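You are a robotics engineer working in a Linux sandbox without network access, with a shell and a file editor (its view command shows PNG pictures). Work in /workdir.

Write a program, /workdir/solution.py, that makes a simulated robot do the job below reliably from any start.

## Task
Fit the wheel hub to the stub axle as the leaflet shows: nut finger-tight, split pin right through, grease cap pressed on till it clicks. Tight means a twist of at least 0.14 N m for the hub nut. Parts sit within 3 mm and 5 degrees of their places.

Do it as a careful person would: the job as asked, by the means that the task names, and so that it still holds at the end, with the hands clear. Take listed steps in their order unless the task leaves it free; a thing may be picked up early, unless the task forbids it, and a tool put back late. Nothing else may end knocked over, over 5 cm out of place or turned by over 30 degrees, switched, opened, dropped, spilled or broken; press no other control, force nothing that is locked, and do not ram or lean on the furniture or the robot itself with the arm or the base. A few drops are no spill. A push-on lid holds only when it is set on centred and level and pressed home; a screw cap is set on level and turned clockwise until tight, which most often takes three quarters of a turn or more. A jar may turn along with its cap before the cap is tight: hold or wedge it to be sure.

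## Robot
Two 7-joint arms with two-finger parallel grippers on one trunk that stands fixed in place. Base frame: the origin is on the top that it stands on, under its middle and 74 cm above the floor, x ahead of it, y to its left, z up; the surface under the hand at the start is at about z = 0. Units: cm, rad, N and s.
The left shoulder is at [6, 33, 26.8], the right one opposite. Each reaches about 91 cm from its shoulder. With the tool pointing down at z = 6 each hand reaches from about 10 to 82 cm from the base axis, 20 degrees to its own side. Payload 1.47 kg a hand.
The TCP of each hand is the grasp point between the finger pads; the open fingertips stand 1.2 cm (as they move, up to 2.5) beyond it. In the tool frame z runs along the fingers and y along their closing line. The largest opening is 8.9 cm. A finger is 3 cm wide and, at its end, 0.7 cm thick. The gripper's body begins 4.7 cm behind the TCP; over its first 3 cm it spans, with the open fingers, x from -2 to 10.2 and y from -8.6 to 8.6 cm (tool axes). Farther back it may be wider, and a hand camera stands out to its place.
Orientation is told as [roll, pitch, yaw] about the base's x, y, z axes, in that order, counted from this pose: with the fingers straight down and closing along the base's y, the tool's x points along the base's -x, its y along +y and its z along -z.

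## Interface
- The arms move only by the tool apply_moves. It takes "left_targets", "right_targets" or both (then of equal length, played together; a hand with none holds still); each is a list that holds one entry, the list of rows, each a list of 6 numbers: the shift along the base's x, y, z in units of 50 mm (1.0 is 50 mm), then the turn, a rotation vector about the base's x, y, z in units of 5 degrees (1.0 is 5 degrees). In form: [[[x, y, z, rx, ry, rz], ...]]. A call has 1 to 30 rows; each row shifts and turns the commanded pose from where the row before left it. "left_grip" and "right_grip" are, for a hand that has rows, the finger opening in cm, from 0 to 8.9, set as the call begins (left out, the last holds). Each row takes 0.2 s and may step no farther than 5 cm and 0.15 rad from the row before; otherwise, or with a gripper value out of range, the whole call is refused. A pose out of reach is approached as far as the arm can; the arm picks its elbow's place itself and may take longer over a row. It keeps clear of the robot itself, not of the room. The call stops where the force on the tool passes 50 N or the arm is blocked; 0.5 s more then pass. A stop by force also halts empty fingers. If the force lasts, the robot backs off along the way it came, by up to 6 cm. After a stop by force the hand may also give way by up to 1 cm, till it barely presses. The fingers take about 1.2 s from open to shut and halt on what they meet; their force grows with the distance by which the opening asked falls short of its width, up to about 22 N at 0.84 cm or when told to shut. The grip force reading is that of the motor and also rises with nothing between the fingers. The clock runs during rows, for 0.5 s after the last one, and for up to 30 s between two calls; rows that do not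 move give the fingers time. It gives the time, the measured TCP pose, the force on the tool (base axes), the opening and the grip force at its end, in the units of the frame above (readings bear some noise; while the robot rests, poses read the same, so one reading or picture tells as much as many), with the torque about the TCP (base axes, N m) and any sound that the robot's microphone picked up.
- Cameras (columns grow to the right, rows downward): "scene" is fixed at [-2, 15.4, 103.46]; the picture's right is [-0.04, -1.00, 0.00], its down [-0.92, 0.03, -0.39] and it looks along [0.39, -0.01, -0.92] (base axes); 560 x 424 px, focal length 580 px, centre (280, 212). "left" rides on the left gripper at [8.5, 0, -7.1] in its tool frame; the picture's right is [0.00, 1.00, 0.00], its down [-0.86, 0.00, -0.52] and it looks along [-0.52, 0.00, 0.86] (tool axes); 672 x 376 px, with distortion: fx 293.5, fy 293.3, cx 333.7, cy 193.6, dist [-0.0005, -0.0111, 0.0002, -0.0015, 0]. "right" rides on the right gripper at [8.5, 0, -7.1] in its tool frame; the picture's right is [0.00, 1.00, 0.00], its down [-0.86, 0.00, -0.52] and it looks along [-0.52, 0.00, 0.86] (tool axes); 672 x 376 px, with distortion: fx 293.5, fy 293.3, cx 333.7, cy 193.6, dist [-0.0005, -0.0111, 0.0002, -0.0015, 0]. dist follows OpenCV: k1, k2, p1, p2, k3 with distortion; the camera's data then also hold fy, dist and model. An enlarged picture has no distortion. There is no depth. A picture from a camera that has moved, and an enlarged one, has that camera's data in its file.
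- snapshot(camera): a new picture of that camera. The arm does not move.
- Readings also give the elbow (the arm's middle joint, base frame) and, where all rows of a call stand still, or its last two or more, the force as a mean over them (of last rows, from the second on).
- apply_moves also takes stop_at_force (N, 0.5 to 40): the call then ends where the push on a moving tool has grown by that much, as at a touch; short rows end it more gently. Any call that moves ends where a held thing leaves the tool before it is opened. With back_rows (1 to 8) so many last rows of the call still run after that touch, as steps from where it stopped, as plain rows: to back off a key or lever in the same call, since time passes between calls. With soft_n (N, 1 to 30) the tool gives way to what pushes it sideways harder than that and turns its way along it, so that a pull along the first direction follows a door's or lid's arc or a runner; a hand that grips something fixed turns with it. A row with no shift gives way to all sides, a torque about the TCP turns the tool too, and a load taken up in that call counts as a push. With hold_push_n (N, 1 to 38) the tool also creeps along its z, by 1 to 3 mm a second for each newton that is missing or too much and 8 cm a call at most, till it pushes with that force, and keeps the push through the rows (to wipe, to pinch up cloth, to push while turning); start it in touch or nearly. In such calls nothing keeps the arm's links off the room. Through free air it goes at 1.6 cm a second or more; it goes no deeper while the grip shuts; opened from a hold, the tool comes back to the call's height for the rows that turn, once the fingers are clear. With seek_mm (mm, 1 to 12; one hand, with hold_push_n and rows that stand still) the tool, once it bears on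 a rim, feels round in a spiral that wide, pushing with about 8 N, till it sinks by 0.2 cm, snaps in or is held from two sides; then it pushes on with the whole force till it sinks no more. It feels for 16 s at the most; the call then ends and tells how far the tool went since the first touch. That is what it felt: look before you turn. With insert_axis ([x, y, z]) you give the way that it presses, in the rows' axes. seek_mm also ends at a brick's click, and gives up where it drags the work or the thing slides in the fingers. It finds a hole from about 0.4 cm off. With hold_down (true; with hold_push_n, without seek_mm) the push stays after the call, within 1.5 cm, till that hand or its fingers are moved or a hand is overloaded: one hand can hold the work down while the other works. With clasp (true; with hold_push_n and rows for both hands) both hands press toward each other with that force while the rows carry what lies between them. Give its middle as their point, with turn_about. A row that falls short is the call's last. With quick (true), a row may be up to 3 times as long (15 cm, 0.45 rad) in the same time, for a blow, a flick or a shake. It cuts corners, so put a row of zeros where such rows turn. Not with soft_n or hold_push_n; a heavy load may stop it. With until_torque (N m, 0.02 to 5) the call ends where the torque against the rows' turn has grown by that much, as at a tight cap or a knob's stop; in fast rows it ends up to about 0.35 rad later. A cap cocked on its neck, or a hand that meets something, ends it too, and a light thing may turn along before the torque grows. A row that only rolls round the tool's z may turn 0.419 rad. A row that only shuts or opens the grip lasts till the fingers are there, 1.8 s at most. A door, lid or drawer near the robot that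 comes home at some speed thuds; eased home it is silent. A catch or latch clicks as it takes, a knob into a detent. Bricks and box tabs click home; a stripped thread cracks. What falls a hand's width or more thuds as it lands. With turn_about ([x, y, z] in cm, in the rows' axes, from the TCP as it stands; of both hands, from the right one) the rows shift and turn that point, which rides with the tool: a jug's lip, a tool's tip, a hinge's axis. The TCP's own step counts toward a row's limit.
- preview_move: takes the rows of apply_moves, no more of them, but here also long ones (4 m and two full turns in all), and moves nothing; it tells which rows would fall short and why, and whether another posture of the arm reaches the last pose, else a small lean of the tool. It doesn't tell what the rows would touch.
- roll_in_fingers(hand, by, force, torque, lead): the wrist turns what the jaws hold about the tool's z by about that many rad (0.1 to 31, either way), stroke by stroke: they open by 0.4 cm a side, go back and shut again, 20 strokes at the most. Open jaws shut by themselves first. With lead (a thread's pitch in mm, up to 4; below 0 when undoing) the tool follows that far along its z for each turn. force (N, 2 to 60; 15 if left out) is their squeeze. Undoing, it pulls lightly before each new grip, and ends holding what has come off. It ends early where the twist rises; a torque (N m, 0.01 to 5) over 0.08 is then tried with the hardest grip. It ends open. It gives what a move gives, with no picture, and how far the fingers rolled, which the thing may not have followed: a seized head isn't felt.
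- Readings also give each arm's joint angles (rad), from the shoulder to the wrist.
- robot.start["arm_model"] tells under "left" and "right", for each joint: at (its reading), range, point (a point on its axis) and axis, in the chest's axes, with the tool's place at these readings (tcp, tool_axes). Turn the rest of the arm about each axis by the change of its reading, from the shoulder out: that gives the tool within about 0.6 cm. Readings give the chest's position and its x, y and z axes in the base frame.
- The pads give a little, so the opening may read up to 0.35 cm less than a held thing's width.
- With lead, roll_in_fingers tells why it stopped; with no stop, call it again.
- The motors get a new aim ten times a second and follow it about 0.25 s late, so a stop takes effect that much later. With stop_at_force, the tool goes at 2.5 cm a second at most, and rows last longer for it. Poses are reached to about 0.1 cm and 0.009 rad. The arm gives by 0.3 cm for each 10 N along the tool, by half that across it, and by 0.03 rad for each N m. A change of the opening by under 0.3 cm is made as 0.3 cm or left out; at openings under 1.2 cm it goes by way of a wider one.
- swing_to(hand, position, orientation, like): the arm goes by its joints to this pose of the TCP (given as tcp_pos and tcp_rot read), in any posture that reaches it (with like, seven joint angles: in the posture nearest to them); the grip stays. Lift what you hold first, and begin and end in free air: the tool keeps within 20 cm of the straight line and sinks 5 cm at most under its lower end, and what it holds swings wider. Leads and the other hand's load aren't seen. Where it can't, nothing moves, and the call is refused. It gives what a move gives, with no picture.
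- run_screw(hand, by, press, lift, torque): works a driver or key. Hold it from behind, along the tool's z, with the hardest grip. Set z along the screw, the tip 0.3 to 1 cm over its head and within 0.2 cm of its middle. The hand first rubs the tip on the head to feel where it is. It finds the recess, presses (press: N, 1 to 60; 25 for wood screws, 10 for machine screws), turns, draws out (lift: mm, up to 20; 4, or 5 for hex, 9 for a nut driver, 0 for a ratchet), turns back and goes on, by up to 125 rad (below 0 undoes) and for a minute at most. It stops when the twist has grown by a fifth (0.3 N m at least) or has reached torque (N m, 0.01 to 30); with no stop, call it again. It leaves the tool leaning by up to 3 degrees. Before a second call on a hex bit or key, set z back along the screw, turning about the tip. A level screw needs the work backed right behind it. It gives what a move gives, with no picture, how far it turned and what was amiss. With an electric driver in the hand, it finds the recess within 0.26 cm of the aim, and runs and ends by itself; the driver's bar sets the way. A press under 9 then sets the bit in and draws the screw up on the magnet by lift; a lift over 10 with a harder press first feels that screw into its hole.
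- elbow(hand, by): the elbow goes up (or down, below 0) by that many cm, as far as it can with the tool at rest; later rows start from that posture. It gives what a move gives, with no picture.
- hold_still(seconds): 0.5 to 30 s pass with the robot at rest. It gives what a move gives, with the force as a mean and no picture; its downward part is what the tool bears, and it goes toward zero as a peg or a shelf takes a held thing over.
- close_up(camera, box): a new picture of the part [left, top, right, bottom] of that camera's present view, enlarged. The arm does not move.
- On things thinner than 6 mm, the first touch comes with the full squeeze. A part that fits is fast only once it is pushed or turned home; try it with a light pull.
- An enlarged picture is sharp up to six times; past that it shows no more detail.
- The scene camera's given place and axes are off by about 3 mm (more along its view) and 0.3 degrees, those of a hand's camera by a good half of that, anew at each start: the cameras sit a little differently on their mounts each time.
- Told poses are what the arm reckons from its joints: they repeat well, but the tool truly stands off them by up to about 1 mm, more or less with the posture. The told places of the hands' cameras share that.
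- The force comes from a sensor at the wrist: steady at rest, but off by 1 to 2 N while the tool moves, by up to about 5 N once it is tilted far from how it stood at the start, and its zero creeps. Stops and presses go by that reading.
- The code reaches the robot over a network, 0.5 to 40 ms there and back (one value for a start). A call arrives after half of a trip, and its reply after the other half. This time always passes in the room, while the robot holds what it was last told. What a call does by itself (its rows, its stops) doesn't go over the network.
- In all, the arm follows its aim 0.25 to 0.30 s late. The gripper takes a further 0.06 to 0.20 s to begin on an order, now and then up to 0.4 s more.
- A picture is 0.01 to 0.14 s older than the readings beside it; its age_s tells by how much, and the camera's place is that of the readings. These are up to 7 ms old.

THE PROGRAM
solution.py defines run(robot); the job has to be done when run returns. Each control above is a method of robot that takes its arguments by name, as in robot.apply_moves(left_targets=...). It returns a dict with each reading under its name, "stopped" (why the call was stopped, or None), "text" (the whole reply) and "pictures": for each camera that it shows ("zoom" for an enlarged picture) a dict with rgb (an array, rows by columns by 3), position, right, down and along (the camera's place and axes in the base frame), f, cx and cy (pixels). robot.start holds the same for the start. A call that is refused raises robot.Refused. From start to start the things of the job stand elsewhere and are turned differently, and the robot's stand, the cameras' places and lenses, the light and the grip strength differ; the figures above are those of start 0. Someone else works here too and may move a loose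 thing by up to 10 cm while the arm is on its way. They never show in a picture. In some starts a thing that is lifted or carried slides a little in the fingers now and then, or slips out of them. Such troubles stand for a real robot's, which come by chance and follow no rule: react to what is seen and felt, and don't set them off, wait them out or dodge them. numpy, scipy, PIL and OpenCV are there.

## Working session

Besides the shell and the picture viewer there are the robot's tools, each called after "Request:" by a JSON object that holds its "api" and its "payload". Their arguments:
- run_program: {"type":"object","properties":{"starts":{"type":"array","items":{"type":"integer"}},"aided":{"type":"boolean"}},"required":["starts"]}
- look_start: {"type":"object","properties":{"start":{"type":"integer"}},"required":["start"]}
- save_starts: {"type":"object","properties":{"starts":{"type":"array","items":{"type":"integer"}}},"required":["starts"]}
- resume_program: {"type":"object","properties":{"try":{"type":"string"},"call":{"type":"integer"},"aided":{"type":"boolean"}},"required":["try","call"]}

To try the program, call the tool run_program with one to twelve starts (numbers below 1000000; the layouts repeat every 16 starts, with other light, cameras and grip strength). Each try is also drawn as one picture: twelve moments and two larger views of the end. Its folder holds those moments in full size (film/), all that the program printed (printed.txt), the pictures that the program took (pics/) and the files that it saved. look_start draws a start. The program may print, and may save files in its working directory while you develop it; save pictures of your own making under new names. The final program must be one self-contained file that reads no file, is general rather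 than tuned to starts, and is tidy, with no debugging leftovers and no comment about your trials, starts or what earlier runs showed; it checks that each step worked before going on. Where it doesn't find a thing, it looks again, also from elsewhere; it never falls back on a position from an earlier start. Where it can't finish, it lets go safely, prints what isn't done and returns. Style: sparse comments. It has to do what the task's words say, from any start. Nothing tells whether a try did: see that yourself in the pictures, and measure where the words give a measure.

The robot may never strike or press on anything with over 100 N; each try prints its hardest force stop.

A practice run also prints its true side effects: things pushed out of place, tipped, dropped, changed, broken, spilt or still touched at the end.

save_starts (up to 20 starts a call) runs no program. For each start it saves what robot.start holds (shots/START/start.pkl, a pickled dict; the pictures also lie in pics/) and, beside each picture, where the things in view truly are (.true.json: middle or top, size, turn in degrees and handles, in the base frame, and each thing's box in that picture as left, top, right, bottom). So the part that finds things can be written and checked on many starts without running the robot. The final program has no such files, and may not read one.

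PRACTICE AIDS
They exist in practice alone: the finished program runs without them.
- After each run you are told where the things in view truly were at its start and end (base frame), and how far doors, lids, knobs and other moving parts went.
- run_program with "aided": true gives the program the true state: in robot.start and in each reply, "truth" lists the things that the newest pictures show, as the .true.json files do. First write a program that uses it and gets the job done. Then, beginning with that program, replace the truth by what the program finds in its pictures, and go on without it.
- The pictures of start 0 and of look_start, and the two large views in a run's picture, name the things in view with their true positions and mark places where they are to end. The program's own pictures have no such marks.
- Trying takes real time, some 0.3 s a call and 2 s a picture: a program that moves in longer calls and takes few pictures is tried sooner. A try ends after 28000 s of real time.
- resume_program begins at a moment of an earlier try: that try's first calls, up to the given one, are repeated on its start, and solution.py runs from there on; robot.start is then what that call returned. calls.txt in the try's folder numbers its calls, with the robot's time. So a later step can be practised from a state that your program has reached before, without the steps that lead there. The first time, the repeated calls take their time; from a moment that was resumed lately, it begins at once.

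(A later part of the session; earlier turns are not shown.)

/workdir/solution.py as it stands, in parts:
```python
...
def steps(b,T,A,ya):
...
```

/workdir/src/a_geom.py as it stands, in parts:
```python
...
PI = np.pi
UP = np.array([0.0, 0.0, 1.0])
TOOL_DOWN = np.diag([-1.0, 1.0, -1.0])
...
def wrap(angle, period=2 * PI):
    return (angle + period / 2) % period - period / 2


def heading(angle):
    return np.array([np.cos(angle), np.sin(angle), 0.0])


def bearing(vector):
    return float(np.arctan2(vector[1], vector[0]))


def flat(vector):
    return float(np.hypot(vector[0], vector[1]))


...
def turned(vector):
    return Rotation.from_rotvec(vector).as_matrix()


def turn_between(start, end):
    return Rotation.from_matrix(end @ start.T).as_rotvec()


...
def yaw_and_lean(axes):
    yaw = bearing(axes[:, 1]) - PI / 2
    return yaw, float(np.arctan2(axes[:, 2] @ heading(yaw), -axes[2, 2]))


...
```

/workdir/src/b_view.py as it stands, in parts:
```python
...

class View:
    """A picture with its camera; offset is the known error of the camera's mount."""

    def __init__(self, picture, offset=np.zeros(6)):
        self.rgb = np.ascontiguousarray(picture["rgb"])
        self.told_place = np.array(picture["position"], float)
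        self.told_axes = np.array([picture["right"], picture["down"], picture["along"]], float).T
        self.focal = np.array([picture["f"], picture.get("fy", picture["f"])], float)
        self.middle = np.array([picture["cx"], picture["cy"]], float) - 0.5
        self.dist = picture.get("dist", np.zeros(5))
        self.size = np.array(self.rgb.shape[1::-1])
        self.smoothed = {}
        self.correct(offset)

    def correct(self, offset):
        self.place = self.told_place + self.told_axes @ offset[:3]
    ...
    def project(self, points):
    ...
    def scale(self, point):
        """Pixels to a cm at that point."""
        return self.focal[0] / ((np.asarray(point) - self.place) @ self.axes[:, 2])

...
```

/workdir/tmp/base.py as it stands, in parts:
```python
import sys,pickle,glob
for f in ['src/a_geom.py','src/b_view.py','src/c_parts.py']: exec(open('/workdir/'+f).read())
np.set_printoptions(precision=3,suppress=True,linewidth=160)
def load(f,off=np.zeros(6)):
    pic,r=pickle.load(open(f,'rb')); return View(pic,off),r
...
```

Request:
{"api": "resume_program", "payload": {"try": "010_start6", "call": 134}}

```text
start 6: the program ran to its end; ended at 221 s after 48 calls; force stops 0; side effects: none; picture: runs/019_start6/film.png
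truly, at the start (base frame, cm): brown grease seal middle [17.1, -1.2, 0.4], turned 71.0 degrees; large taper bearing middle [44.1, -20.9, 0.8], turned -22.0 degrees; black bearing spacer middle [25.9, -20.8, 1.1], turned 67.0 degrees; wheel hub middle [30.1, -6.7, 2.7], turned -142.0 degrees; small taper bearing middle [37.8, 0.9, 0.7], turned 130.0 degrees; thrust washer middle [64.8, -20.6, 1.5], turned -39.0 degrees; slotted nut lock middle [35.4, -38.2, 0.9], turned 5.0 degrees; split pin middle [69.6, -24.6, 1.5], turned -39.0 degrees; orange centring ring middle [58.0, -26.3, 0.5], turned -162.0 degrees; hub nut middle [36.7, -25.7, 0.5], turned -160.0 degrees; grease cap middle [48.8, -13.5, 1.9], turned -60.0 degrees; leaflet middle [54.7, 10.0, 13.3], turned -50.0 degrees; ribbed parts rest middle [67.4, -22.7, 0.7], turned -39.0 degrees
truly, at the end (base frame, cm): brown grease seal middle [16.4, -1.2, 0.4], turned 78.0 degrees; wheel hub middle [36.8, -15.5, 7.8], turned 130.0 degrees; small taper bearing middle [36.8, -15.5, 9.5], turned 33.0 degrees; thrust washer middle [36.8, -15.5, 10.4], turned -142.0 degrees; slotted nut lock middle [35.4, -38.2, 0.9], turned 5.0 degrees; orange centring ring middle [58.0, -26.3, 0.5], turned -162.0 degrees; hub nut middle [36.7, -25.7, 0.5], turned -160.0 degrees; grease cap middle [48.8, -13.5, 1.9], turned -60.0 degrees; leaflet middle [54.7, 10.0, 13.3], turned -50.0 degrees; ribbed parts rest middle [67.4, -22.7, 0.7], turned -39.0 degrees
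 0.  ] [-3  0  0] 0.8
[-0.03  0.    0.  ] 1 0 {} err [ 0.01 -0.    0.  ] [-3  0  0] 0.8
[0.   0.05 0.  ] 1 0 {} err [-0.05  0.06  0.03] [-4 -1  0] 0.7
[0.   0.05 0.  ] 1 0 {} err [-0.05 -0.    0.03] [-3  0  0] 0.8
[ 0.   -0.05  0.  ] 1 0 {} err [-0.05  0.05  0.03] [-3  0  0] 0.8
[0.   0.   0.05] 1 0 {} err [-0.05  0.05 -0.02] [-3  0  0] 0.7
[ 0.    0.   -0.05] 1 0 {} err [-0.05  0.05  0.03] [-3  0  0] 0.8
[ 0.    0.   -0.05] 1 0 {} err [-0.05  0.05  0.08] [-3  0  0] 0.8
[0. 0. 3.] 1 0 {} err [-0.05 -0.01 -0.01] [-4 -1  0] 0.7
[0. 0. 0.] 3 0 {} err [-0.05 -0.01 -0.03] [-3  1  0] 1.2
[ 0.  0. -3.] 1 0 {} err [-0.02  0.01  0.  ] [-5  3  0] 0.8
[0. 0. 0.] 3 0 {} err [-0.02 -0.    0.  ] [-3  0  0] 1.1
[0. 0. 3.] 1 0 {} err [-0.06  0.07  0.03] [-4  0  0] 0.8
[0. 0. 0.] 3 0 {} err [-0.05  0.07  0.  ] [-3  1  0] 1.1
[ 0.  0. -3.] 1 0 {} err [-0.05  0.03 -0.04] [-5  3  0] 0.8
[0. 0. 0.] 3 0 {} err [-0.05  0.05  0.  ] [-2  1  0] 1.2
[0. 0. 3.] 1 0 {} err [-0.04  0.05  0.04] [-2 -2  0] 0.8
[0. 0. 0.] 3 0 {} err [-0.04  0.05 -0.01] [-3  2  0] 1.1
[ 0.  0. -3.] 1 0 {} err [-0.05 -0.    0.01] [-3  2  2] 0.9
[0. 0. 0.] 3 0 {} err [-0.02 -0.01  0.03] [-4  0  0] 1.2
[0. 0. 3.] 8 0 {} err [-0.02  0.02  0.03] [-4  0  0] 2.2
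[ 0.  0. -3.] 8 0 {} err [ 0.02  0.03 -0.02] [-3  2  0] 2.1
[0. 0. 3.] 8 0 {} err [-0.01  0.03  0.09] [-4  0  0] 2.2
[ 0.  0. -3.] 8 0 {} err [ 0.02 -0.   -0.04] [-3  2  0] 2.1
[0. 0. 3.] 8 0 {} err [-0.04  0.01  0.04] [-2  1  0] 2.2
[ 0.  0. -3.] 8 0 {} err [-0.02  0.02 -0.02] [-3  2  0] 2.2
[0. 0. 2.] 6 0 {'stop_at_force': 10} err [-0.05  0.03 -0.03] [-2  1  0] 1.8
[ 0.  0. -2.] 6 0 {'stop_at_force': 10} err [ 0.01  0.02 -0.01] [-3  2  0] 1.7
[0. 0. 2.] 6 0 {'stop_at_force': 10} err [-0.02 -0.   -0.06] [-3  2  0] 1.8
[ 0.  0. -2.] 6 0 {'stop_at_force': 10} err [-0.02  0.03  0.03] [-3  2  0] 1.7
[3. 0. 0.] 3 0 {} err [ 0.02 -0.01 -0.02] [-3  2  0] 1.2
[-3.  0.  0.] 3 0 {} err [-0.05  0.02  0.  ] [-4  0  0] 1.2
[3. 0. 0.] 3 0 {} err [ 0.01 -0.01  0.02] [-3  2  0] 1.1
[-3.  0.  0.] 3 0 {} err [-0.02 -0.   -0.05] [-4  0  2] 1.2
[-0.015  0.028 -0.05 ]
[-0.015 -0.078  0.1  ] 1 0 {} err [ 0.    0.1  -0.02] [-4  0  0] 0.8
[-0.015 -0.068 -0.03 ] 1 0 {} err [-0.02  0.05  0.  ] [-4  0  0] 0.8
[ 0.025  0.042 -0.02 ] 1 0 {} err [-0.05  0.02  0.01] [-2  1  0] 0.7
[ 0.025  0.032 -0.01 ] 1 0 {} err [-0.07 -0.01  0.03] [-4  0  0] 0.8
[ 0.025  0.032 -0.02 ] 1 0 {} err [-0.08  0.05 -0.07] [-3  2  0] 0.7
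[ 0.005 -0.058  0.1  ] 1 0 {} err [-0.02 -0.02 -0.04] [-2  1  0] 0.8
```

```bash
cd /workdir && cut -c1-170 runs/019_start6/printed.txt | head -24
```

```text
   swing 0.8 s err [-0.05  0.04  0.02] [-0.01, 0.0, 0.02, -0.0, 0.0, 0.0, -0.0]
[0. 0. 0.] 1 0 {} err [-0.05  0.03  0.01] [-3  0  0] 0.8
[0. 0. 0.] 5 0 {} err [-0.05  0.03  0.01] [-3  0  0] 1.6
[0.03 0.   0.  ] 1 0 {} err [ 0.01 -0.01 -0.01] [-3  1  0] 0.7
[0.03 0.   0.  ] 1 0 {} err [-0.02 -0.    0.  ] [-3  0  0] 0.8
[0.03 0.   0.  ] 1 0 {} err [-0.05 -0.    0.  ] [-3  0  0] 0.7
[-0.03  0.    0.  ] 1 0 {} err [-0.02 -0.    0.  ] [-3  0  0] 0.8
[-0.03  0.    0.  ] 1 0 {} err [ 0.01 -0.    0.  ] [-3  0  0] 0.8
[0.   0.05 0.  ] 1 0 {} err [-0.05  0.06  0.03] [-4 -1  0] 0.7
[0.   0.05 0.  ] 1 0 {} err [-0.05 -0.    0.03] [-3  0  0] 0.8
[ 0.   -0.05  0.  ] 1 0 {} err [-0.05  0.05  0.03] [-3  0  0] 0.8
[0.   0.   0.05] 1 0 {} err [-0.05  0.05 -0.02] [-3  0  0] 0.7
[ 0.    0.   -0.05] 1 0 {} err [-0.05  0.05  0.03] [-3  0  0] 0.8
[ 0.    0.   -0.05] 1 0 {} err [-0.05  0.05  0.08] [-3  0  0] 0.8
[0. 0. 3.] 1 0 {} err [-0.05 -0.01 -0.01] [-4 -1  0] 0.7
[0. 0. 0.] 3 0 {} err [-0.05 -0.01 -0.03] [-3  1  0] 1.2
[ 0.  0. -3.] 1 0 {} err [-0.02  0.01  0.  ] [-5  3  0] 0.8
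[0. 0. 0.] 3 0 {} err [-0.02 -0.    0.  ] [-3  0  0] 1.1
[0. 0. 3.] 1 0 {} err [-0.06  0.07  0.03] [-4  0  0] 0.8
[0. 0. 0.] 3 0 {} err [-0.05  0.07  0.  ] [-3  1  0] 1.1
[ 0.  0. -3.] 1 0 {} err [-0.05  0.03 -0.04] [-5  3  0] 0.8
[0. 0. 0.] 3 0 {} err [-0.05  0.05  0.  ] [-2  1  0] 1.2
[0. 0. 3.] 1 0 {} err [-0.04  0.05  0.04] [-2 -2  0] 0.8
[0. 0. 0.] 3 0 {} err [-0.04  0.05 -0.01] [-3  2  0] 1.1
```

```bash
cd /workdir && python3 - <<'E'
s=open('src/a_geom.py').read()
s=s.replace("- 2.77","- 2.82")
open('src/a_geom.py','w').write(s)
s=open('src/b_view.py').read()
s=s.replace('''    """A picture with its camera; offset is the known error of the camera's mount."""

    def __init__(self, picture, offset=np.zeros(6)):
        self.rgb = np.ascontiguousarray(picture["rgb"])
        self.told_place = np.array(picture["position"], float)
        self.told_axes = np.array([picture["right"], picture["down"], picture["along"]], float).T
''','''    """A picture with its camera; offset is the known error of the camera's mount."""

    def __init__(self, picture, pose=None, offset=np.zeros(6)):
        self.rgb = np.ascontiguousarray(picture["rgb"])
        self.told_place, self.told_axes = pose or camera_pose(picture)
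''')
s=s.replace('''class View:''','''def camera_pose(picture):
    axes = np.array([picture["right"], picture["down"], picture["along"]], float).T
    return np.array(picture["position"], float), Rotation.from_matrix(axes).as_matrix()


class View:''')
open('src/b_view.py','w').write(s)
E
cat > src/e_arm.py <<'E'

# ---------------------------------------------------------------- the arms

ROW_SHIFT, ROW_TURN = 5.0, np.radians(5)
SHOULDER_HEIGHT, WRIST_BACK, WRIST_OFFSET, WRIST_RANGE = 26.8, 24.7, 7.6, 2.9
UPPER_ARM, FOREARM = np.array([29.3, 5.25]), np.array([34.25, 7.75])
WIDE_OPEN = 8.9


class Arm:
    """One arm with its camera. It keeps track of the commanded pose, which the rows build on."""

    def __init__(self, robot, side):
        self.robot, self.side = robot, side
        self.base = np.array([6.0, 33.0 if side == "left" else -33.0, 0.0])
        self.readings = robot.start
        self.aim, self.aim_axes = self.position, self.axes
        self.lens = robot.start["pictures"][side]
        place, axes = camera_pose(self.lens)
        self.mount = self.axes.T @ (place - self.position), self.axes.T @ axes
        self.mount_error = np.zeros(6)

    def reading(self, name):
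        return np.array(self.readings[f"{self.side}_{name}"], float)

    @property
    def position(self):
        return self.reading("tcp_pos")

    @property
    def axes(self):
        return Rotation.from_euler("xyz", self.reading("tcp_rot")).as_matrix() @ TOOL_DOWN

    @property
    def opening(self):
        return float(self.reading("opening"))

    @property
    def stopped(self):
        return self.readings.get("stopped")

    def play(self, steps, grip=None, **options):
        """Plays steps (shift in cm, turn in rad); tells whether they ran through."""
        if grip is not None:
            options[f"{self.side}_grip"] = float(np.clip(grip, 0, WIDE_OPEN))
        for first in range(0, len(steps), 30):
            part = np.array(steps[first:first + 30], float)
            rows = (part / np.repeat([ROW_SHIFT, ROW_TURN], 3)).tolist()
            self.readings = self.robot.apply_moves(**{f"{self.side}_targets": [rows]}, **options)
            start, shift = self.aim, part[:, :3].sum(0)
            self.aim = start + shift
            for step in part:
                self.aim_axes = turned(step[3:]) @ self.aim_axes
            if self.stopped or "hold_push_n" in options or not self.at(self.aim, self.aim_axes, 0.5):
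                if "on the row's line" in (self.stopped or "") and shift.any():
                    self.aim = start + shift * ((self.position - start) @ shift) / (shift @ shift)
                if not self.at(self.aim, self.aim_axes, 0.25):
                    self.aim = self.position
                if not self.at(self.position, self.aim_axes, 0.25):
                    self.aim_axes = self.axes
                return False
        return True

    def at(self, position, axes, within):
        turn = np.linalg.norm(turn_between(self.axes, axes))
        return np.linalg.norm(self.position - position) < within and turn < within / 12

    def move(self, position=None, axes=None, grip=None, step=3.0, **options):
        """Goes in a straight line; tells whether it got there."""
        shift = np.zeros(3) if position is None else position - self.aim
        turn = np.zeros(3) if axes is None else turn_between(self.aim_axes, axes)
        count = int(max(1, np.ceil(np.linalg.norm(shift) / step), np.ceil(np.linalg.norm(turn) / 0.14)))
        return self.play([np.r_[shift, turn] / count] * count, grip, **options)

    def shift(self, by, **options):
        return self.move(self.aim + by, **options)

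    def roll(self, angle, step=0.4, rise=0.0, **options):
        count = int(max(1, np.ceil(abs(angle) / step)))
        return self.play([np.array([0, 0, rise, 0, 0, angle]) / count] * count, **options)

    def grip(self, opening):
        self.play([np.zeros(6)], opening)

    def room_to_roll(self):
        """How far the wrist can still roll clockwise and counter-clockwise, seen from above."""
        wrist = self.reading("joint angles")[6] * (1 if self.side == "right" else -1)
        room = WRIST_RANGE - wrist, WRIST_RANGE + wrist
        return room if self.side == "right" else room[::-1]

    def posture(self, position, axes):
        """Joint angles for the pose with the whole arm in one upright plane, and the wrist's distance."""
        wrist = position - WRIST_BACK * axes[:, 2] - self.base
        azimuth = bearing(wrist)
        pitch = np.arctan2(axes[:, 2] @ heading(azimuth), -axes[2, 2])
        out = flat(wrist) - WRIST_OFFSET * np.cos(pitch)
        up = wrist[2] - WRIST_OFFSET * np.sin(pitch) - SHOULDER_HEIGHT
        a, b = np.linalg.norm(UPPER_ARM), np.linalg.norm(FOREARM)
        distance = np.hypot(out, up)
        d = np.clip(distance, b - a + 0.1, a + b - 0.1)
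        shoulder = np.arctan2(out, up) - np.arccos((a * a + d * d - b * b) / (2 * a * d)) - bearing(UPPER_ARM)
        elbow = np.arccos((a * a + b * b - d * d) / (2 * a * b)) - bearing(UPPER_ARM) - bearing(FOREARM)
        roll = wrap(azimuth - yaw_and_lean(axes)[0] - PI)
        joints = np.array([azimuth, shoulder, 0, PI - elbow, 0, elbow - shoulder - pitch, roll])
        return joints * ([-1, 1, -1, 1, -1, 1, -1] if self.side == "left" else 1), distance

    def swing(self, position, axes):
        """Goes there by the joints; tells whether it got there."""
        try:
            self.readings = self.robot.swing_to(
                hand=self.side, position=position.tolist(), like=self.posture(position, axes)[0].tolist(),
                orientation=Rotation.from_matrix(axes @ TOOL_DOWN).as_euler("xyz").tolist())
        except self.robot.Refused:
            return False
        there = self.at(position, axes, 0.4)
        self.aim, self.aim_axes = (position, axes) if there else (self.position, self.axes)
        return there and not self.stopped

    def view(self, picture):
        pose = self.position + self.axes @ self.mount[0], self.axes @ self.mount[1]
        return View(picture, pose, self.mount_error)

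    def snapshot(self):
        return self.view(self.robot.snapshot(camera=self.side)["pictures"][self.side])

    def close_up(self, point, half):
        """An enlarged picture that shows at least half cm round the point."""
        whole = self.view(self.lens)
        halves = whole.size / 2 * np.clip(half * whole.scale(point) / (whole.size[1] / 2), 1 / 6, 1)
        middle = np.clip(whole.project(point), halves, whole.size - halves)
        box = np.round(np.r_[middle - halves, middle + halves]).astype(int).tolist()
        return self.view(self.robot.close_up(camera=self.side, box=box)["pictures"]["zoom"])

    def park(self):
        self.move(self.base + 25 * heading(bearing(self.position - self.base)) + 60 * UP)
E
cat > dev/r1.py <<'E'
import pickle
def run(robot):
    arms=[Arm(robot,s) for s in ('left','right')]
    for a in arms: a.park(); print(a.side,a.position,a.stopped,a.reading('joint angles'))
    views=[a.snapshot() for a in arms]; r=robot.snapshot(camera='scene'); views.append(View(r['pictures']['scene']))
    pickle.dump([{k:v for k,v in w.__dict__.items()} for w in views],open('park.pkl','wb'))
E
cat src/a_geom.py src/b_view.py src/c_parts.py src/e_arm.py dev/r1.py > solution.py
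python3 - <<'E'
import pickle,numpy as np
for s in (0,5,33,70):
    r=pickle.load(open(f'/workdir/shots/{s}/start.pkl','rb'))
    m=r['arm_model']; print(r['chest position'],[ (h,str(m[h])[:200]) for h in m][0], r['pictures']['left'].keys())
E
```

```text
[0.0, -0.0, 26.8] ('left', "{'at': [-1.02556, -0.41591, 0.46286, 2.00032, 0.18221, 1.51844, 2.53596], 'range': [[-3.05433, 3.05433], [-2.02458, 2.05949], [-3.05433, 3.05433], [-0.05236, 3.15905], [-3.05433, 3.05433], [-1.65806, ") dict_keys(['position', 'right', 'down', 'along', 'f', 'cx', 'cy', 'fy', 'dist', 'model', 'age_s', 'rgb'])
[0.0, 0.01, 26.81] ('left', "{'at': [-0.98594, -0.47717, 0.37106, 2.12633, 0.1679, 1.46625, 2.47016], 'range': [[-3.05433, 3.05433], [-2.02458, 2.05949], [-3.05433, 3.05433], [-0.05236, 3.15905], [-3.05433, 3.05433], [-1.65806, 3") dict_keys(['position', 'right', 'down', 'along', 'f', 'cx', 'cy', 'fy', 'dist', 'model', 'age_s', 'rgb'])
[-0.0, 0.0, 26.8] ('left', "{'at': [0.80076, -0.08378, 0.13456, 1.61024, 0.01065, 1.61513, -2.20522], 'range': [[-3.05433, 3.05433], [-2.02458, 2.05949], [-3.05433, 3.05433], [-0.05236, 3.15905], [-3.05433, 3.05433], [-1.65806, ") dict_keys(['position', 'right', 'down', 'along', 'f', 'cx', 'cy', 'fy', 'dist', 'model', 'age_s', 'rgb'])
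[-0.01, -0.0, 26.82] ('left', "{'at': [0.77894, -0.11973, -0.04276, 1.91794, -0.00454, 1.34216, -2.40367], 'range': [[-3.05433, 3.05433], [-2.02458, 2.05949], [-3.05433, 3.05433], [-0.05236, 3.15905], [-3.05433, 3.05433], [-1.65806") dict_keys(['position', 'right', 'down', 'along', 'f', 'cx', 'cy', 'fy', 'dist', 'model', 'age_s', 'rgb'])
```

Request:
{"api": "run_program", "payload": {"starts": [0,1,2,3,4,5,6,7,8,9,10,11], "aided": true}}

```text
start 0: the program ran to its end; ended at 5 s after 5 calls; force stops 0; side effects: none; picture: runs/020_start0/film.png
truly, at the start (base frame, cm): brown grease seal middle [30.3, 34.1, 0.4], turned -131.0 degrees; large taper bearing middle [57.2, 23.3, 0.8], turned 108.0 degrees; black bearing spacer middle [37.2, 23.3, 1.1], turned 34.0 degrees; wheel hub middle [47.9, 13.7, 2.7], turned 133.0 degrees; small taper bearing middle [46.4, 41.8, 0.7], turned -117.0 degrees; thrust washer middle [30.2, -6.7, 1.5], turned -117.0 degrees; slotted nut lock middle [18.1, 12.1, 0.9], turned 91.0 degrees; split pin middle [27.4, -12.2, 1.5], turned -117.0 degrees; orange centring ring middle [12.4, 19.0, 0.5], turned -136.0 degrees; hub nut middle [12.6, 6.0, 0.5], turned -91.0 degrees; grease cap middle [26.4, 5.5, 1.9], turned -73.0 degrees; leaflet middle [60.0, -0.7, 13.3], turned -140.0 degrees; ribbed parts rest middle [28.7, -9.6, 0.7], turned -117.0 degrees
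truly, at the end (base frame, cm): brown grease seal middle [30.3, 34.1, 0.4], turned -131.0 degrees; large taper bearing middle [57.2, 23.3, 0.8], turned 108.0 degrees; black bearing spacer middle [37.2, 23.3, 1.1], turned 34.0 degrees; wheel hub middle [47.9, 13.7, 2.7], turned 133.0 degrees; small taper bearing middle [46.4, 41.8, 0.7], turned -117.0 degrees; thrust washer middle [30.2, -6.7, 1.5], turned -117.0 degrees; slotted nut lock middle [18.1, 12.1, 0.9], turned 91.0 degrees; split pin middle [27.4, -12.2, 1.5], turned -117.0 degrees; orange centring ring middle [12.4, 19.0, 0.5], turned -136.0 degrees; hub nut middle [12.6, 6.0, 0.5], turned -91.0 degrees; grease cap middle [26.4, 5.5, 1.9], turned -73.0 degrees
left [28.69 43.28 60.06] None [-1.018 -0.325  0.332  1.145  0.141  2.297  2.534]
right [ 22.26 -14.07  59.98] None [ 0.759 -0.295  0.059  1.152  0.023  2.283 -2.311]

start 1: the program ran to its end; ended at 5 s after 5 calls; force stops 0; side effects: none; picture: runs/020_start1/film.png
truly, at the start (base frame, cm): brown grease seal middle [10.9, -18.9, 0.4], turned 91.0 degrees; large taper bearing middle [25.4, 5.6, 0.8], turned 139.0 degrees; black bearing spacer middle [26.6, -24.0, 1.1], turned -148.0 degrees; wheel hub middle [28.7, -8.5, 2.7], turned -29.0 degrees; small taper bearing middle [19.6, -29.3, 0.7], turned 65.0 degrees; thrust washer middle [55.1, -36.1, 1.5], turned -13.0 degrees; slotted nut lock middle [45.3, -50.9, 0.9], turned 125.0 degrees; split pin middle [61.2, -37.5, 1.5], turned -13.0 degrees; orange centring ring middle [39.3, -38.3, 0.5], turned -68.0 degrees; hub nut middle [35.3, -49.0, 0.5], turned 42.0 degrees; grease cap middle [42.5, -13.0, 1.9], turned -44.0 degrees; leaflet middle [56.7, -4.3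, 13.3], turned -43.0 degrees
truly, at the end (base frame, cm): brown grease seal middle [10.9, -18.9, 0.4], turned 91.0 degrees; large taper bearing middle [25.4, 5.6, 0.8], turned 139.0 degrees; black bearing spacer middle [26.6, -24.0, 1.1], turned -148.0 degrees; wheel hub middle [28.7, -8.5, 2.7], turned -29.0 degrees; small taper bearing middle [19.6, -29.3, 0.7], turned 65.0 degrees; thrust washer middle [55.1, -36.1, 1.5], turned -13.0 degrees; slotted nut lock middle [45.3, -50.9, 0.9], turned 125.0 degrees; split pin middle [61.2, -37.5, 1.5], turned -13.0 degrees; orange centring ring middle [39.3, -38.3, 0.5], turned -68.0 degrees; hub nut middle [35.3, -49.0, 0.5], turned 42.0 degrees; grease cap middle [42.5, -13.0, 1.9], turned -44.0 degrees
left [20.54 12.64 60.01] None [ 0.791 -0.295  0.093  1.147  0.037  2.285 -2.238]
right [ 26.91 -46.59  59.92] None [-1.011 -0.312  0.25   1.152  0.101  2.29   2.436]

start 2: the program ran to its end; ended at 5 s after 5 calls; force stops 0; side effects: none; picture: runs/020_start2/film.png
truly, at the start (base frame, cm): brown grease seal middle [28.4, 16.0, 0.4], turned 12.0 degrees; large taper bearing middle [17.5, -20.6, 0.8], turned -170.0 degrees; black bearing spacer middle [21.1, -13.2, 1.1], turned -130.0 degrees; wheel hub middle [42.2, -8.3, 2.7], turned 63.0 degrees; small taper bearing middle [24.1, 6.3, 0.7], turned -98.0 degrees; thrust washer middle [31.2, -54.2, 1.5], turned -120.0 degrees; slotted nut lock middle [42.2, -44.5, 0.9], turned 127.0 degrees; split pin middle [28.1, -59.5, 1.5], turned -120.0 degrees; orange centring ring middle [45.5, -52.2, 0.5], turned -73.0 degrees; hub nut middle [21.3, -29.2, 0.5], turned 98.0 degrees; grease cap middle [34.0, -44.3, 1.9], turned 136.0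 degrees; ribbed parts rest middle [29.5, -57.0, 0.7], turned -120.0 degrees; leaflet middle [62.6, -29.1, 13.3], turned -94.0 degrees
truly, at the end (base frame, cm): brown grease seal middle [28.4, 16.0, 0.4], turned 12.0 degrees; large taper bearing middle [17.5, -20.6, 0.8], turned -170.0 degrees; black bearing spacer middle [21.1, -13.2, 1.1], turned -130.0 degrees; wheel hub middle [42.2, -8.3, 2.7], turned 63.0 degrees; small taper bearing middle [24.1, 6.3, 0.7], turned -98.0 degrees; thrust washer middle [31.2, -54.2, 1.5], turned -120.0 degrees; slotted nut lock middle [42.2, -44.5, 0.9], turned 127.0 degrees; split pin middle [28.1, -59.5, 1.5], turned -120.0 degrees; orange centring ring middle [45.5, -52.2, 0.5], turned -73.0 degrees; hub nut middle [21.3, -29.2, 0.5], turned 98.0 degrees; grease cap middle [34.0, -44.3, 1.9], turned 136.0 degrees
left [25.13 17.06 59.99] None [ 0.511 -0.3    0.106  1.154  0.04   2.283 -2.499]
right [ 29.62 -41.1   59.97] None [-0.894 -0.323  0.319  1.148  0.133  2.293  2.641]

start 3: the program ran to its end; ended at 6 s after 5 calls; force stops 0; side effects: none; picture: runs/020_start3/film.png
truly, at the start (base frame, cm): brown grease seal middle [14.5, 24.8, 0.4], turned -71.0 degrees; large taper bearing middle [37.4, 47.8, 0.8], turned 4.0 degrees; black bearing spacer middle [30.0, 44.7, 1.1], turned 105.0 degrees; wheel hub middle [29.5, 33.2, 2.7], turned -29.0 degrees; small taper bearing middle [19.7, 61.1, 0.7], turned -19.0 degrees; thrust washer middle [22.0, 3.4, 1.5], turned -118.0 degrees; slotted nut lock middle [11.5, -4.0, 0.9], turned -28.0 degrees; orange centring ring middle [25.1, -12.9, 0.5], turned 69.0 degrees; hub nut middle [4.7, 17.2, 0.5], turned -38.0 degrees; grease cap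 middle [20.3, 13.5, 1.9], turned -40.0 degrees; leaflet middle [52.9, 17.7, 13.3], turned -100.0 degrees; ribbed parts rest middle [20.4, 0.5, 0.7], turned -118.0 degrees
truly, at the end (base frame, cm): brown grease seal middle [14.5, 24.8, 0.4], turned -71.0 degrees; large taper bearing middle [37.4, 47.8, 0.8], turned 4.0 degrees; black bearing spacer middle [30.0, 44.7, 1.1], turned 105.0 degrees; wheel hub middle [29.5, 33.2, 2.7], turned -29.0 degrees; small taper bearing middle [19.7, 61.1, 0.7], turned -19.0 degrees; thrust washer middle [22.0, 3.4, 1.5], turned -118.0 degrees; slotted nut lock middle [11.5, -4.0, 0.9], turned -28.0 degrees; split pin middle [19.0, -2.0, 1.5], turned -118.0 degrees; orange centring ring middle [25.1, -12.9, 0.5], turned 69.0 degrees; hub nut middle [4.7, 17.2, 0.5], turned -38.0 degrees; grease cap middle [20.3, 13.5, 1.9], turned -40.0 degrees
left [28.28 44.26 60.08] None [-1.035 -0.319  0.321  1.141  0.133  2.297  2.503]
right [ 25.24 -17.03  59.95] None [ 0.482 -0.298  0.124  1.154  0.049  2.283 -2.51 ]

start 4: the program ran to its end; ended at 5 s after 5 calls; force stops 0; side effects: none; picture: runs/020_start4/film.png
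truly, at the start (base frame, cm): brown grease seal middle [21.5, -21.1, 0.4], turned -90.0 degrees; large taper bearing middle [18.7, -1.3, 0.8], turned -144.0 degrees; black bearing spacer middle [17.5, -10.9, 1.1], turned -33.0 degrees; wheel hub middle [33.2, -4.7, 2.7], turned 96.0 degrees; small taper bearing middle [14.2, 13.0, 0.7], turned 156.0 degrees; thrust washer middle [58.4, -31.8, 1.5], turned -52.0 degrees; slotted nut lock middle [42.3, -43.3, 0.9], turned 137.0 degrees; split pin middle [62.2, -36.7, 1.5], turned -52.0 degrees; orange centring ring middle [74.3, -28.6, 0.5], turned 37.0 degrees; hub nut middle [42.0, -36.3, 0.5], turned -85.0 degrees; grease cap middle [33.7, -28.4, 1.9], turned -53.0 degrees; leaflet middle [58.0, 4.6, 13.3], turned -50.0 degrees
truly, at the end (base frame, cm): brown grease seal middle [21.5, -21.1, 0.4], turned -90.0 degrees; large taper bearing middle [18.7, -1.3, 0.8], turned -144.0 degrees; black bearing spacer middle [17.5, -10.9, 1.1], turned -33.0 degrees; wheel hub middle [33.2, -4.7, 2.7], turned 96.0 degrees; small taper bearing middle [14.2, 13.0, 0.7], turned 156.0 degrees; thrust washer middle [58.4, -31.8, 1.5], turned -52.0 degrees; slotted nut lock middle [42.3, -43.3, 0.9], turned 137.0 degrees; split pin middle [62.2, -36.7, 1.5], turned -52.0 degrees; orange centring ring middle [74.3, -28.6, 0.5], turned 37.0 degrees; hub nut middle [42.0, -36.3, 0.5], turned -85.0 degrees; grease cap middle [33.7, -28.4, 1.9], turned -53.0 degrees
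left [21.62 13.56 59.91] None [ 0.77  -0.3    0.072  1.159  0.028  2.279 -2.285]
right [ 28.85 -43.19  60.01] None [-1.03  -0.326  0.342  1.145  0.145  2.295  2.538]

start 5: the program ran to its end; ended at 6 s after 5 calls; force stops 0; side effects: none; picture: runs/020_start5/film.png
truly, at the start (base frame, cm): brown grease seal middle [26.1, 48.0, 0.4], turned 19.0 degrees; large taper bearing middle [44.4, 38.7, 0.8], turned 136.0 degrees; black bearing spacer middle [26.4, 36.0, 1.1], turned -104.0 degrees; wheel hub middle [49.8, 24.3, 2.7], turned 132.0 degrees; small taper bearing middle [60.0, 33.7, 0.7], turned 122.0 degrees; thrust washer middle [13.9, 8.5, 1.5], turned -114.0 degrees; split pin middle [11.4, 2.8, 1.5], turned -114.0 degrees; orange centring ring middle [40.1, 8.9, 0.5], turned 174.0 degrees; hub nut middle [37.2, 26.9, 0.5], turned -26.0 degrees; grease cap middle [24.3, 13.6, 1.9], turned -123.0 degrees; leaflet middle [54.7, -0.3, 13.3], turned -132.0 degrees
truly, at the end (base frame, cm): brown grease seal middle [26.1, 48.0, 0.4], turned 19.0 degrees; large taper bearing middle [44.4, 38.7, 0.8], turned 136.0 degrees; black bearing spacer middle [26.4, 36.0, 1.1], turned -104.0 degrees; wheel hub middle [49.8, 24.3, 2.7], turned 132.0 degrees; small taper bearing middle [60.0, 33.7, 0.7], turned 122.0 degrees; thrust washer middle [13.9, 8.5, 1.5], turned -114.0 degrees; slotted nut lock middle [12.4, 16.3, 0.9], turned 165.0 degrees; split pin middle [11.4, 2.8, 1.5], turned -114.0 degrees; orange centring ring middle [40.1, 8.9, 0.5], turned 174.0 degrees; hub nut middle [37.2, 26.9, 0.5], turned -26.0 degrees; grease cap middle [24.3, 13.6, 1.9], turned -123.0 degrees
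left [27.86 45.01 59.98] None [-0.986 -0.316  0.276  1.148  0.113  2.292  2.494]
right [ 24.81 -16.52  59.94] None [ 0.543 -0.298  0.103  1.154  0.042  2.283 -2.473]

start 6: the program ran to its end; ended at 6 s after 5 calls; force stops 0; side effects: none; picture: runs/020_start6/film.png
truly, at the start (base frame, cm): brown grease seal middle [17.1, -1.2, 0.4], turned 71.0 degrees; large taper bearing middle [44.1, -20.9, 0.8], turned -22.0 degrees; black bearing spacer middle [25.9, -20.8, 1.1], turned 67.0 degrees; wheel hub middle [30.1, -6.7, 2.7], turned -142.0 degrees; small taper bearing middle [37.8, 0.9, 0.7], turned 130.0 degrees; thrust washer middle [64.8, -20.6, 1.5], turned -39.0 degrees; slotted nut lock middle [35.4, -38.2, 0.9], turned 5.0 degrees; split pin middle [69.6, -24.6, 1.5], turned -39.0 degrees; orange centring ring middle [58.0, -26.3, 0.5], turned -162.0 degrees; hub nut middle [36.7, -25.7, 0.5], turned -160.0 degrees; grease cap middle [48.8, -13.5, 1.9], turned -60.0 degrees; leaflet middle [54.7, 10.0, 13.3], turned -50.0 degrees; ribbed parts rest middle [67.4, -22.7, 0.7], turned -39.0 degrees
truly, at the end (base frame, cm): brown grease seal middle [17.1, -1.2, 0.4], turned 71.0 degrees; large taper bearing middle [44.1, -20.9, 0.8], turned -22.0 degrees; black bearing spacer middle [25.9, -20.8, 1.1], turned 67.0 degrees; wheel hub middle [30.1, -6.7, 2.7], turned -142.0 degrees; small taper bearing middle [37.8, 0.9, 0.7], turned 130.0 degrees; thrust washer middle [64.8, -20.6, 1.5], turned -39.0 degrees; slotted nut lock middle [35.4, -38.2, 0.9], turned 5.0 degrees; orange centring ring middle [58.0, -26.3, 0.5], turned -162.0 degrees; hub nut middle [36.7, -25.7, 0.5], turned -160.0 degrees; grease cap middle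 [48.8, -13.5, 1.9], turned -60.0 degrees
left [24.79 16.44 59.93] None [ 0.517 -0.298  0.119  1.154  0.047  2.281 -2.48 ]
right [ 30.94 -31.18  60.08] None [ 1.11  -0.393 -0.534  1.129 -0.267  2.332 -2.717]

start 7: the program ran to its end; ended at 6 s after 5 calls; force stops 0; side effects: none; picture: runs/020_start7/film.png
truly, at the start (base frame, cm): brown grease seal middle [26.7, -18.1, 0.4], turned 151.0 degrees; black bearing spacer middle [11.5, -19.3, 1.1], turned -115.0 degrees; wheel hub middle [27.9, 3.3, 2.7], turned 34.0 degrees; small taper bearing middle [14.9, -3.3, 0.7], turned 116.0 degrees; thrust washer middle [50.9, -18.5, 1.5], turned -17.0 degrees; slotted nut lock middle [38.1, -4.1, 0.9], turned 54.0 degrees; split pin middle [56.9, -20.2, 1.5], turned -17.0 degrees; orange centring ring middle [72.2, -32.8, 0.5], turned 132.0 degrees; hub nut middle [35.2, -33.4, 0.5], turned 145.0 degrees; grease cap middle [39.2, -26.3, 1.9], turned 57.0 degrees; leaflet middle [62.0, -1.6, 13.3], turned -52.0 degrees
truly, at the end (base frame, cm): brown grease seal middle [26.7, -18.1, 0.4], turned 151.0 degrees; large taper bearing middle [17.2, -29.1, 0.8], turned -137.0 degrees; black bearing spacer middle [11.5, -19.3, 1.1], turned -115.0 degrees; wheel hub middle [27.9, 3.3, 2.7], turned 34.0 degrees; small taper bearing middle [14.9, -3.3, 0.7], turned 116.0 degrees; thrust washer middle [50.9, -18.5, 1.5], turned -17.0 degrees; slotted nut lock middle [38.1, -4.1, 0.9], turned 54.0 degrees; split pin middle [56.9, -20.2, 1.5], turned -17.0 degrees; orange centring ring middle [72.2, -32.8, 0.5], turned 132.0 degrees; hub nut middle [35.2, -33.4, 0.5], turned 145.0 degrees; grease cap middle [39.2, -26.3, 1.9], turned 57.0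 degrees
left [23.59 15.23 59.88] None [ 0.698 -0.3    0.054  1.159  0.021  2.278 -2.377]
right [ 28.68 -43.34  60.04] None [-1.079 -0.33   0.365  1.141  0.155  2.304  2.513]

start 8: the program ran to its end; ended at 5 s after 5 calls; force stops 0; side effects: none; picture: runs/020_start8/film.png
truly, at the start (base frame, cm): brown grease seal middle [23.2, 19.7, 0.4], turned -66.0 degrees; large taper bearing middle [25.2, -19.8, 0.8], turned 165.0 degrees; black bearing spacer middle [16.3, -23.6, 1.1], turned 88.0 degrees; wheel hub middle [23.7, 0.9, 2.7], turned 83.0 degrees; small taper bearing middle [45.5, -4.4, 0.7], turned -126.0 degrees; thrust washer middle [43.4, -23.3, 1.5], turned -36.0 degrees; slotted nut lock middle [69.7, -32.2, 0.9], turned 18.0 degrees; split pin middle [48.3, -27.0, 1.5], turned -36.0 degrees; orange centring ring middle [45.6, -39.5, 0.5], turned 99.0 degrees; hub nut middle [36.5, -30.7, 0.5], turned -22.0 degrees; grease cap middle [50.9, -16.2, 1.9], turned 118.0 degrees; leaflet middle [60.0, 1.4, 13.3], turned -45.0 degrees; ribbed parts rest middle [46.0, -25.3, 0.7], turned -36.0 degrees
truly, at the end (base frame, cm): brown grease seal middle [23.2, 19.7, 0.4], turned -66.0 degrees; large taper bearing middle [25.2, -19.8, 0.8], turned 165.0 degrees; black bearing spacer middle [16.3, -23.6, 1.1], turned 88.0 degrees; wheel hub middle [23.7, 0.9, 2.7], turned 83.0 degrees; small taper bearing middle [45.5, -4.4, 0.7], turned -126.0 degrees; thrust washer middle [43.4, -23.3, 1.5], turned -36.0 degrees; slotted nut lock middle [69.7, -32.2, 0.9], turned 18.0 degrees; split pin middle [48.3, -27.0, 1.5], turned -36.0 degrees; orange centring ring middle [45.6, -39.5, 0.5], turned 99.0 degrees; hub nut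 middle [36.5, -30.7, 0.5], turned -22.0 degrees; grease cap middle [50.9, -16.2, 1.9], turned 118.0 degrees
left [24.   15.68 59.93] None [ 0.688 -0.298  0.045  1.157  0.019  2.279 -2.396]
right [ 30.89 -30.58  59.92] None [ 1.119 -0.393 -0.524  1.138 -0.265  2.328 -2.698]

start 9: the program ran to its end; ended at 5 s after 5 calls; force stops 0; side effects: none; picture: runs/020_start9/film.png
truly, at the start (base frame, cm): brown grease seal middle [34.9, 4.3, 0.4], turned 55.0 degrees; large taper bearing middle [22.2, -32.1, 0.8], turned -173.0 degrees; wheel hub middle [25.9, -16.5, 2.7], turned -117.0 degrees; small taper bearing middle [38.8, -13.9, 0.7], turned 120.0 degrees; thrust washer middle [28.6, -48.0, 1.5], turned -83.0 degrees; slotted nut lock middle [46.7, -21.7, 0.9], turned 75.0 degrees; split pin middle [29.4, -54.1, 1.5], turned -83.0 degrees; orange centring ring middle [26.4, -69.3, 0.5], turned -119.0 degrees; hub nut middle [17.5, -39.2, 0.5], turned -50.0 degrees; grease cap middle [37.3, -35.9, 1.9], turned -126.0 degrees
truly, at the end (base frame, cm): brown grease seal middle [34.9, 4.3, 0.4], turned 55.0 degrees; large taper bearing middle [22.2, -32.1, 0.8], turned -173.0 degrees; black bearing spacer middle [12.2, -4.9, 1.1], turned 98.0 degrees; wheel hub middle [25.9, -16.5, 2.7], turned -117.0 degrees; small taper bearing middle [38.8, -13.9, 0.7], turned 120.0 degrees; thrust washer middle [28.6, -48.0, 1.5], turned -83.0 degrees; slotted nut lock middle [46.7, -21.7, 0.9], turned 75.0 degrees; split pin middle [29.4, -54.1, 1.5], turned -83.0 degrees; orange centring ring middle [26.4, -69.3, 0.5], turned -119.0 degrees; hub nut middle [17.5, -39.2, 0.5], turned -50.0 degrees; grease cap middle [37.3, -35.9, 1.9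], turned -126.0 degrees
left [20.29 12.51 59.92] None [ 0.848 -0.298  0.065  1.157  0.026  2.279 -2.213]
right [  6.58 -57.98  59.91] None [-1.44  -0.298 -0.063  1.157 -0.024  2.279  1.625]

start 10: the program ran to its end; ended at 5 s after 5 calls; force stops 0; side effects: none; picture: runs/020_start10/film.png
truly, at the start (base frame, cm): brown grease seal middle [9.9, 9.3, 0.4], turned 87.0 degrees; large taper bearing middle [19.2, -23.9, 0.8], turned -95.0 degrees; black bearing spacer middle [16.3, -13.0, 1.1], turned -49.0 degrees; wheel hub middle [21.5, 1.5, 2.7], turned 74.0 degrees; small taper bearing middle [21.1, 19.9, 0.7], turned -66.0 degrees; thrust washer middle [53.2, -28.7, 1.5], turned -75.0 degrees; slotted nut lock middle [23.4, -34.4, 0.9], turned 36.0 degrees; split pin middle [54.7, -34.7, 1.5], turned -75.0 degrees; orange centring ring middle [48.6, -48.4, 0.5], turned 129.0 degrees; hub nut middle [34.9, -21.6, 0.5], turned 110.0 degrees; grease cap middle [44.9, -19.7, 1.9], turned 90.0 degrees; leaflet middle [52.8, 0.4, 13.3], turned -43.0 degrees; ribbed parts rest middle [54.0, -31.9, 0.7], turned -75.0 degrees
truly, at the end (base frame, cm): brown grease seal middle [9.9, 9.3, 0.4], turned 87.0 degrees; large taper bearing middle [19.2, -23.9, 0.8], turned -95.0 degrees; black bearing spacer middle [16.3, -13.0, 1.1], turned -49.0 degrees; wheel hub middle [21.5, 1.5, 2.7], turned 74.0 degrees; small taper bearing middle [21.1, 19.9, 0.7], turned -66.0 degrees; thrust washer middle [53.2, -28.7, 1.5], turned -75.0 degrees; slotted nut lock middle [23.4, -34.4, 0.9], turned 36.0 degrees; split pin middle [54.7, -34.7, 1.5], turned -75.0 degrees; orange centring ring middle [48.6, -48.4, 0.5], turned 129.0 degrees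; hub nut middle [34.9, -21.6, 0.5], turned 110.0 degrees; grease cap middle [44.9, -19.7, 1.9], turned 90.0 degrees
left [19.9  12.24 59.98] None [ 0.801 -0.297  0.105  1.152  0.04   2.283 -2.213]
right [ 29.86 -40.2   59.93] None [-0.935 -0.333  0.358  1.15   0.154  2.297  2.649]

start 11: the program ran to its end; ended at 5 s after 5 calls; force stops 0; side effects: none; picture: runs/020_start11/film.png
truly, at the start (base frame, cm): brown grease seal middle [38.0, -34.2, 0.4], turned -36.0 degrees; large taper bearing middle [31.3, 14.5, 0.8], turned 39.0 degrees; black bearing spacer middle [18.0, -24.8, 1.1], turned -19.0 degrees; wheel hub middle [32.1, -4.1, 2.7], turned -68.0 degrees; small taper bearing middle [16.5, 18.8, 0.7], turned 46.0 degrees; thrust washer middle [54.5, -36.6, 1.5], turned -25.0 degrees; slotted nut lock middle [49.2, -9.7, 0.9], turned -99.0 degrees; split pin middle [60.1, -39.2, 1.5], turned -25.0 degrees; orange centring ring middle [42.1, -49.8, 0.5], turned -176.0 degrees; hub nut middle [29.4, -31.0, 0.5], turned -9.0 degrees; grease cap middle [45.4, -29.3, 1.9], turned 14.0 degrees; ribbed parts rest middle [57.5, -38.0, 0.7], turned -25.0 degrees; leaflet middle [61.9, 1.9, 13.3], turned -42.0 degrees
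truly, at the end (base frame, cm): brown grease seal middle [38.0, -34.2, 0.4], turned -36.0 degrees; large taper bearing middle [31.3, 14.5, 0.8], turned 39.0 degrees; black bearing spacer middle [18.0, -24.8, 1.1], turned -19.0 degrees; wheel hub middle [32.1, -4.1, 2.7], turned -68.0 degrees; small taper bearing middle [16.5, 18.8, 0.7], turned 46.0 degrees; thrust washer middle [54.5, -36.6, 1.5], turned -25.0 degrees; slotted nut lock middle [49.2, -9.7, 0.9], turned -99.0 degrees; split pin middle [60.1, -39.2, 1.5], turned -25.0 degrees; orange centring ring middle [42.1, -49.8, 0.5], turned -176.0 degrees; hub nut middle [29.4, -31.0, 0.5], turned -9.0 degrees; grease cap middle [45.4, -29.3, 1.9], turned 14.0 degrees
left [20.53 12.65 60.02] None [ 0.742 -0.297  0.122  1.147  0.049  2.285 -2.251]
right [ 27.43 -45.9   59.95] None [-1.049 -0.316  0.29   1.148  0.12   2.292  2.45 ]
```

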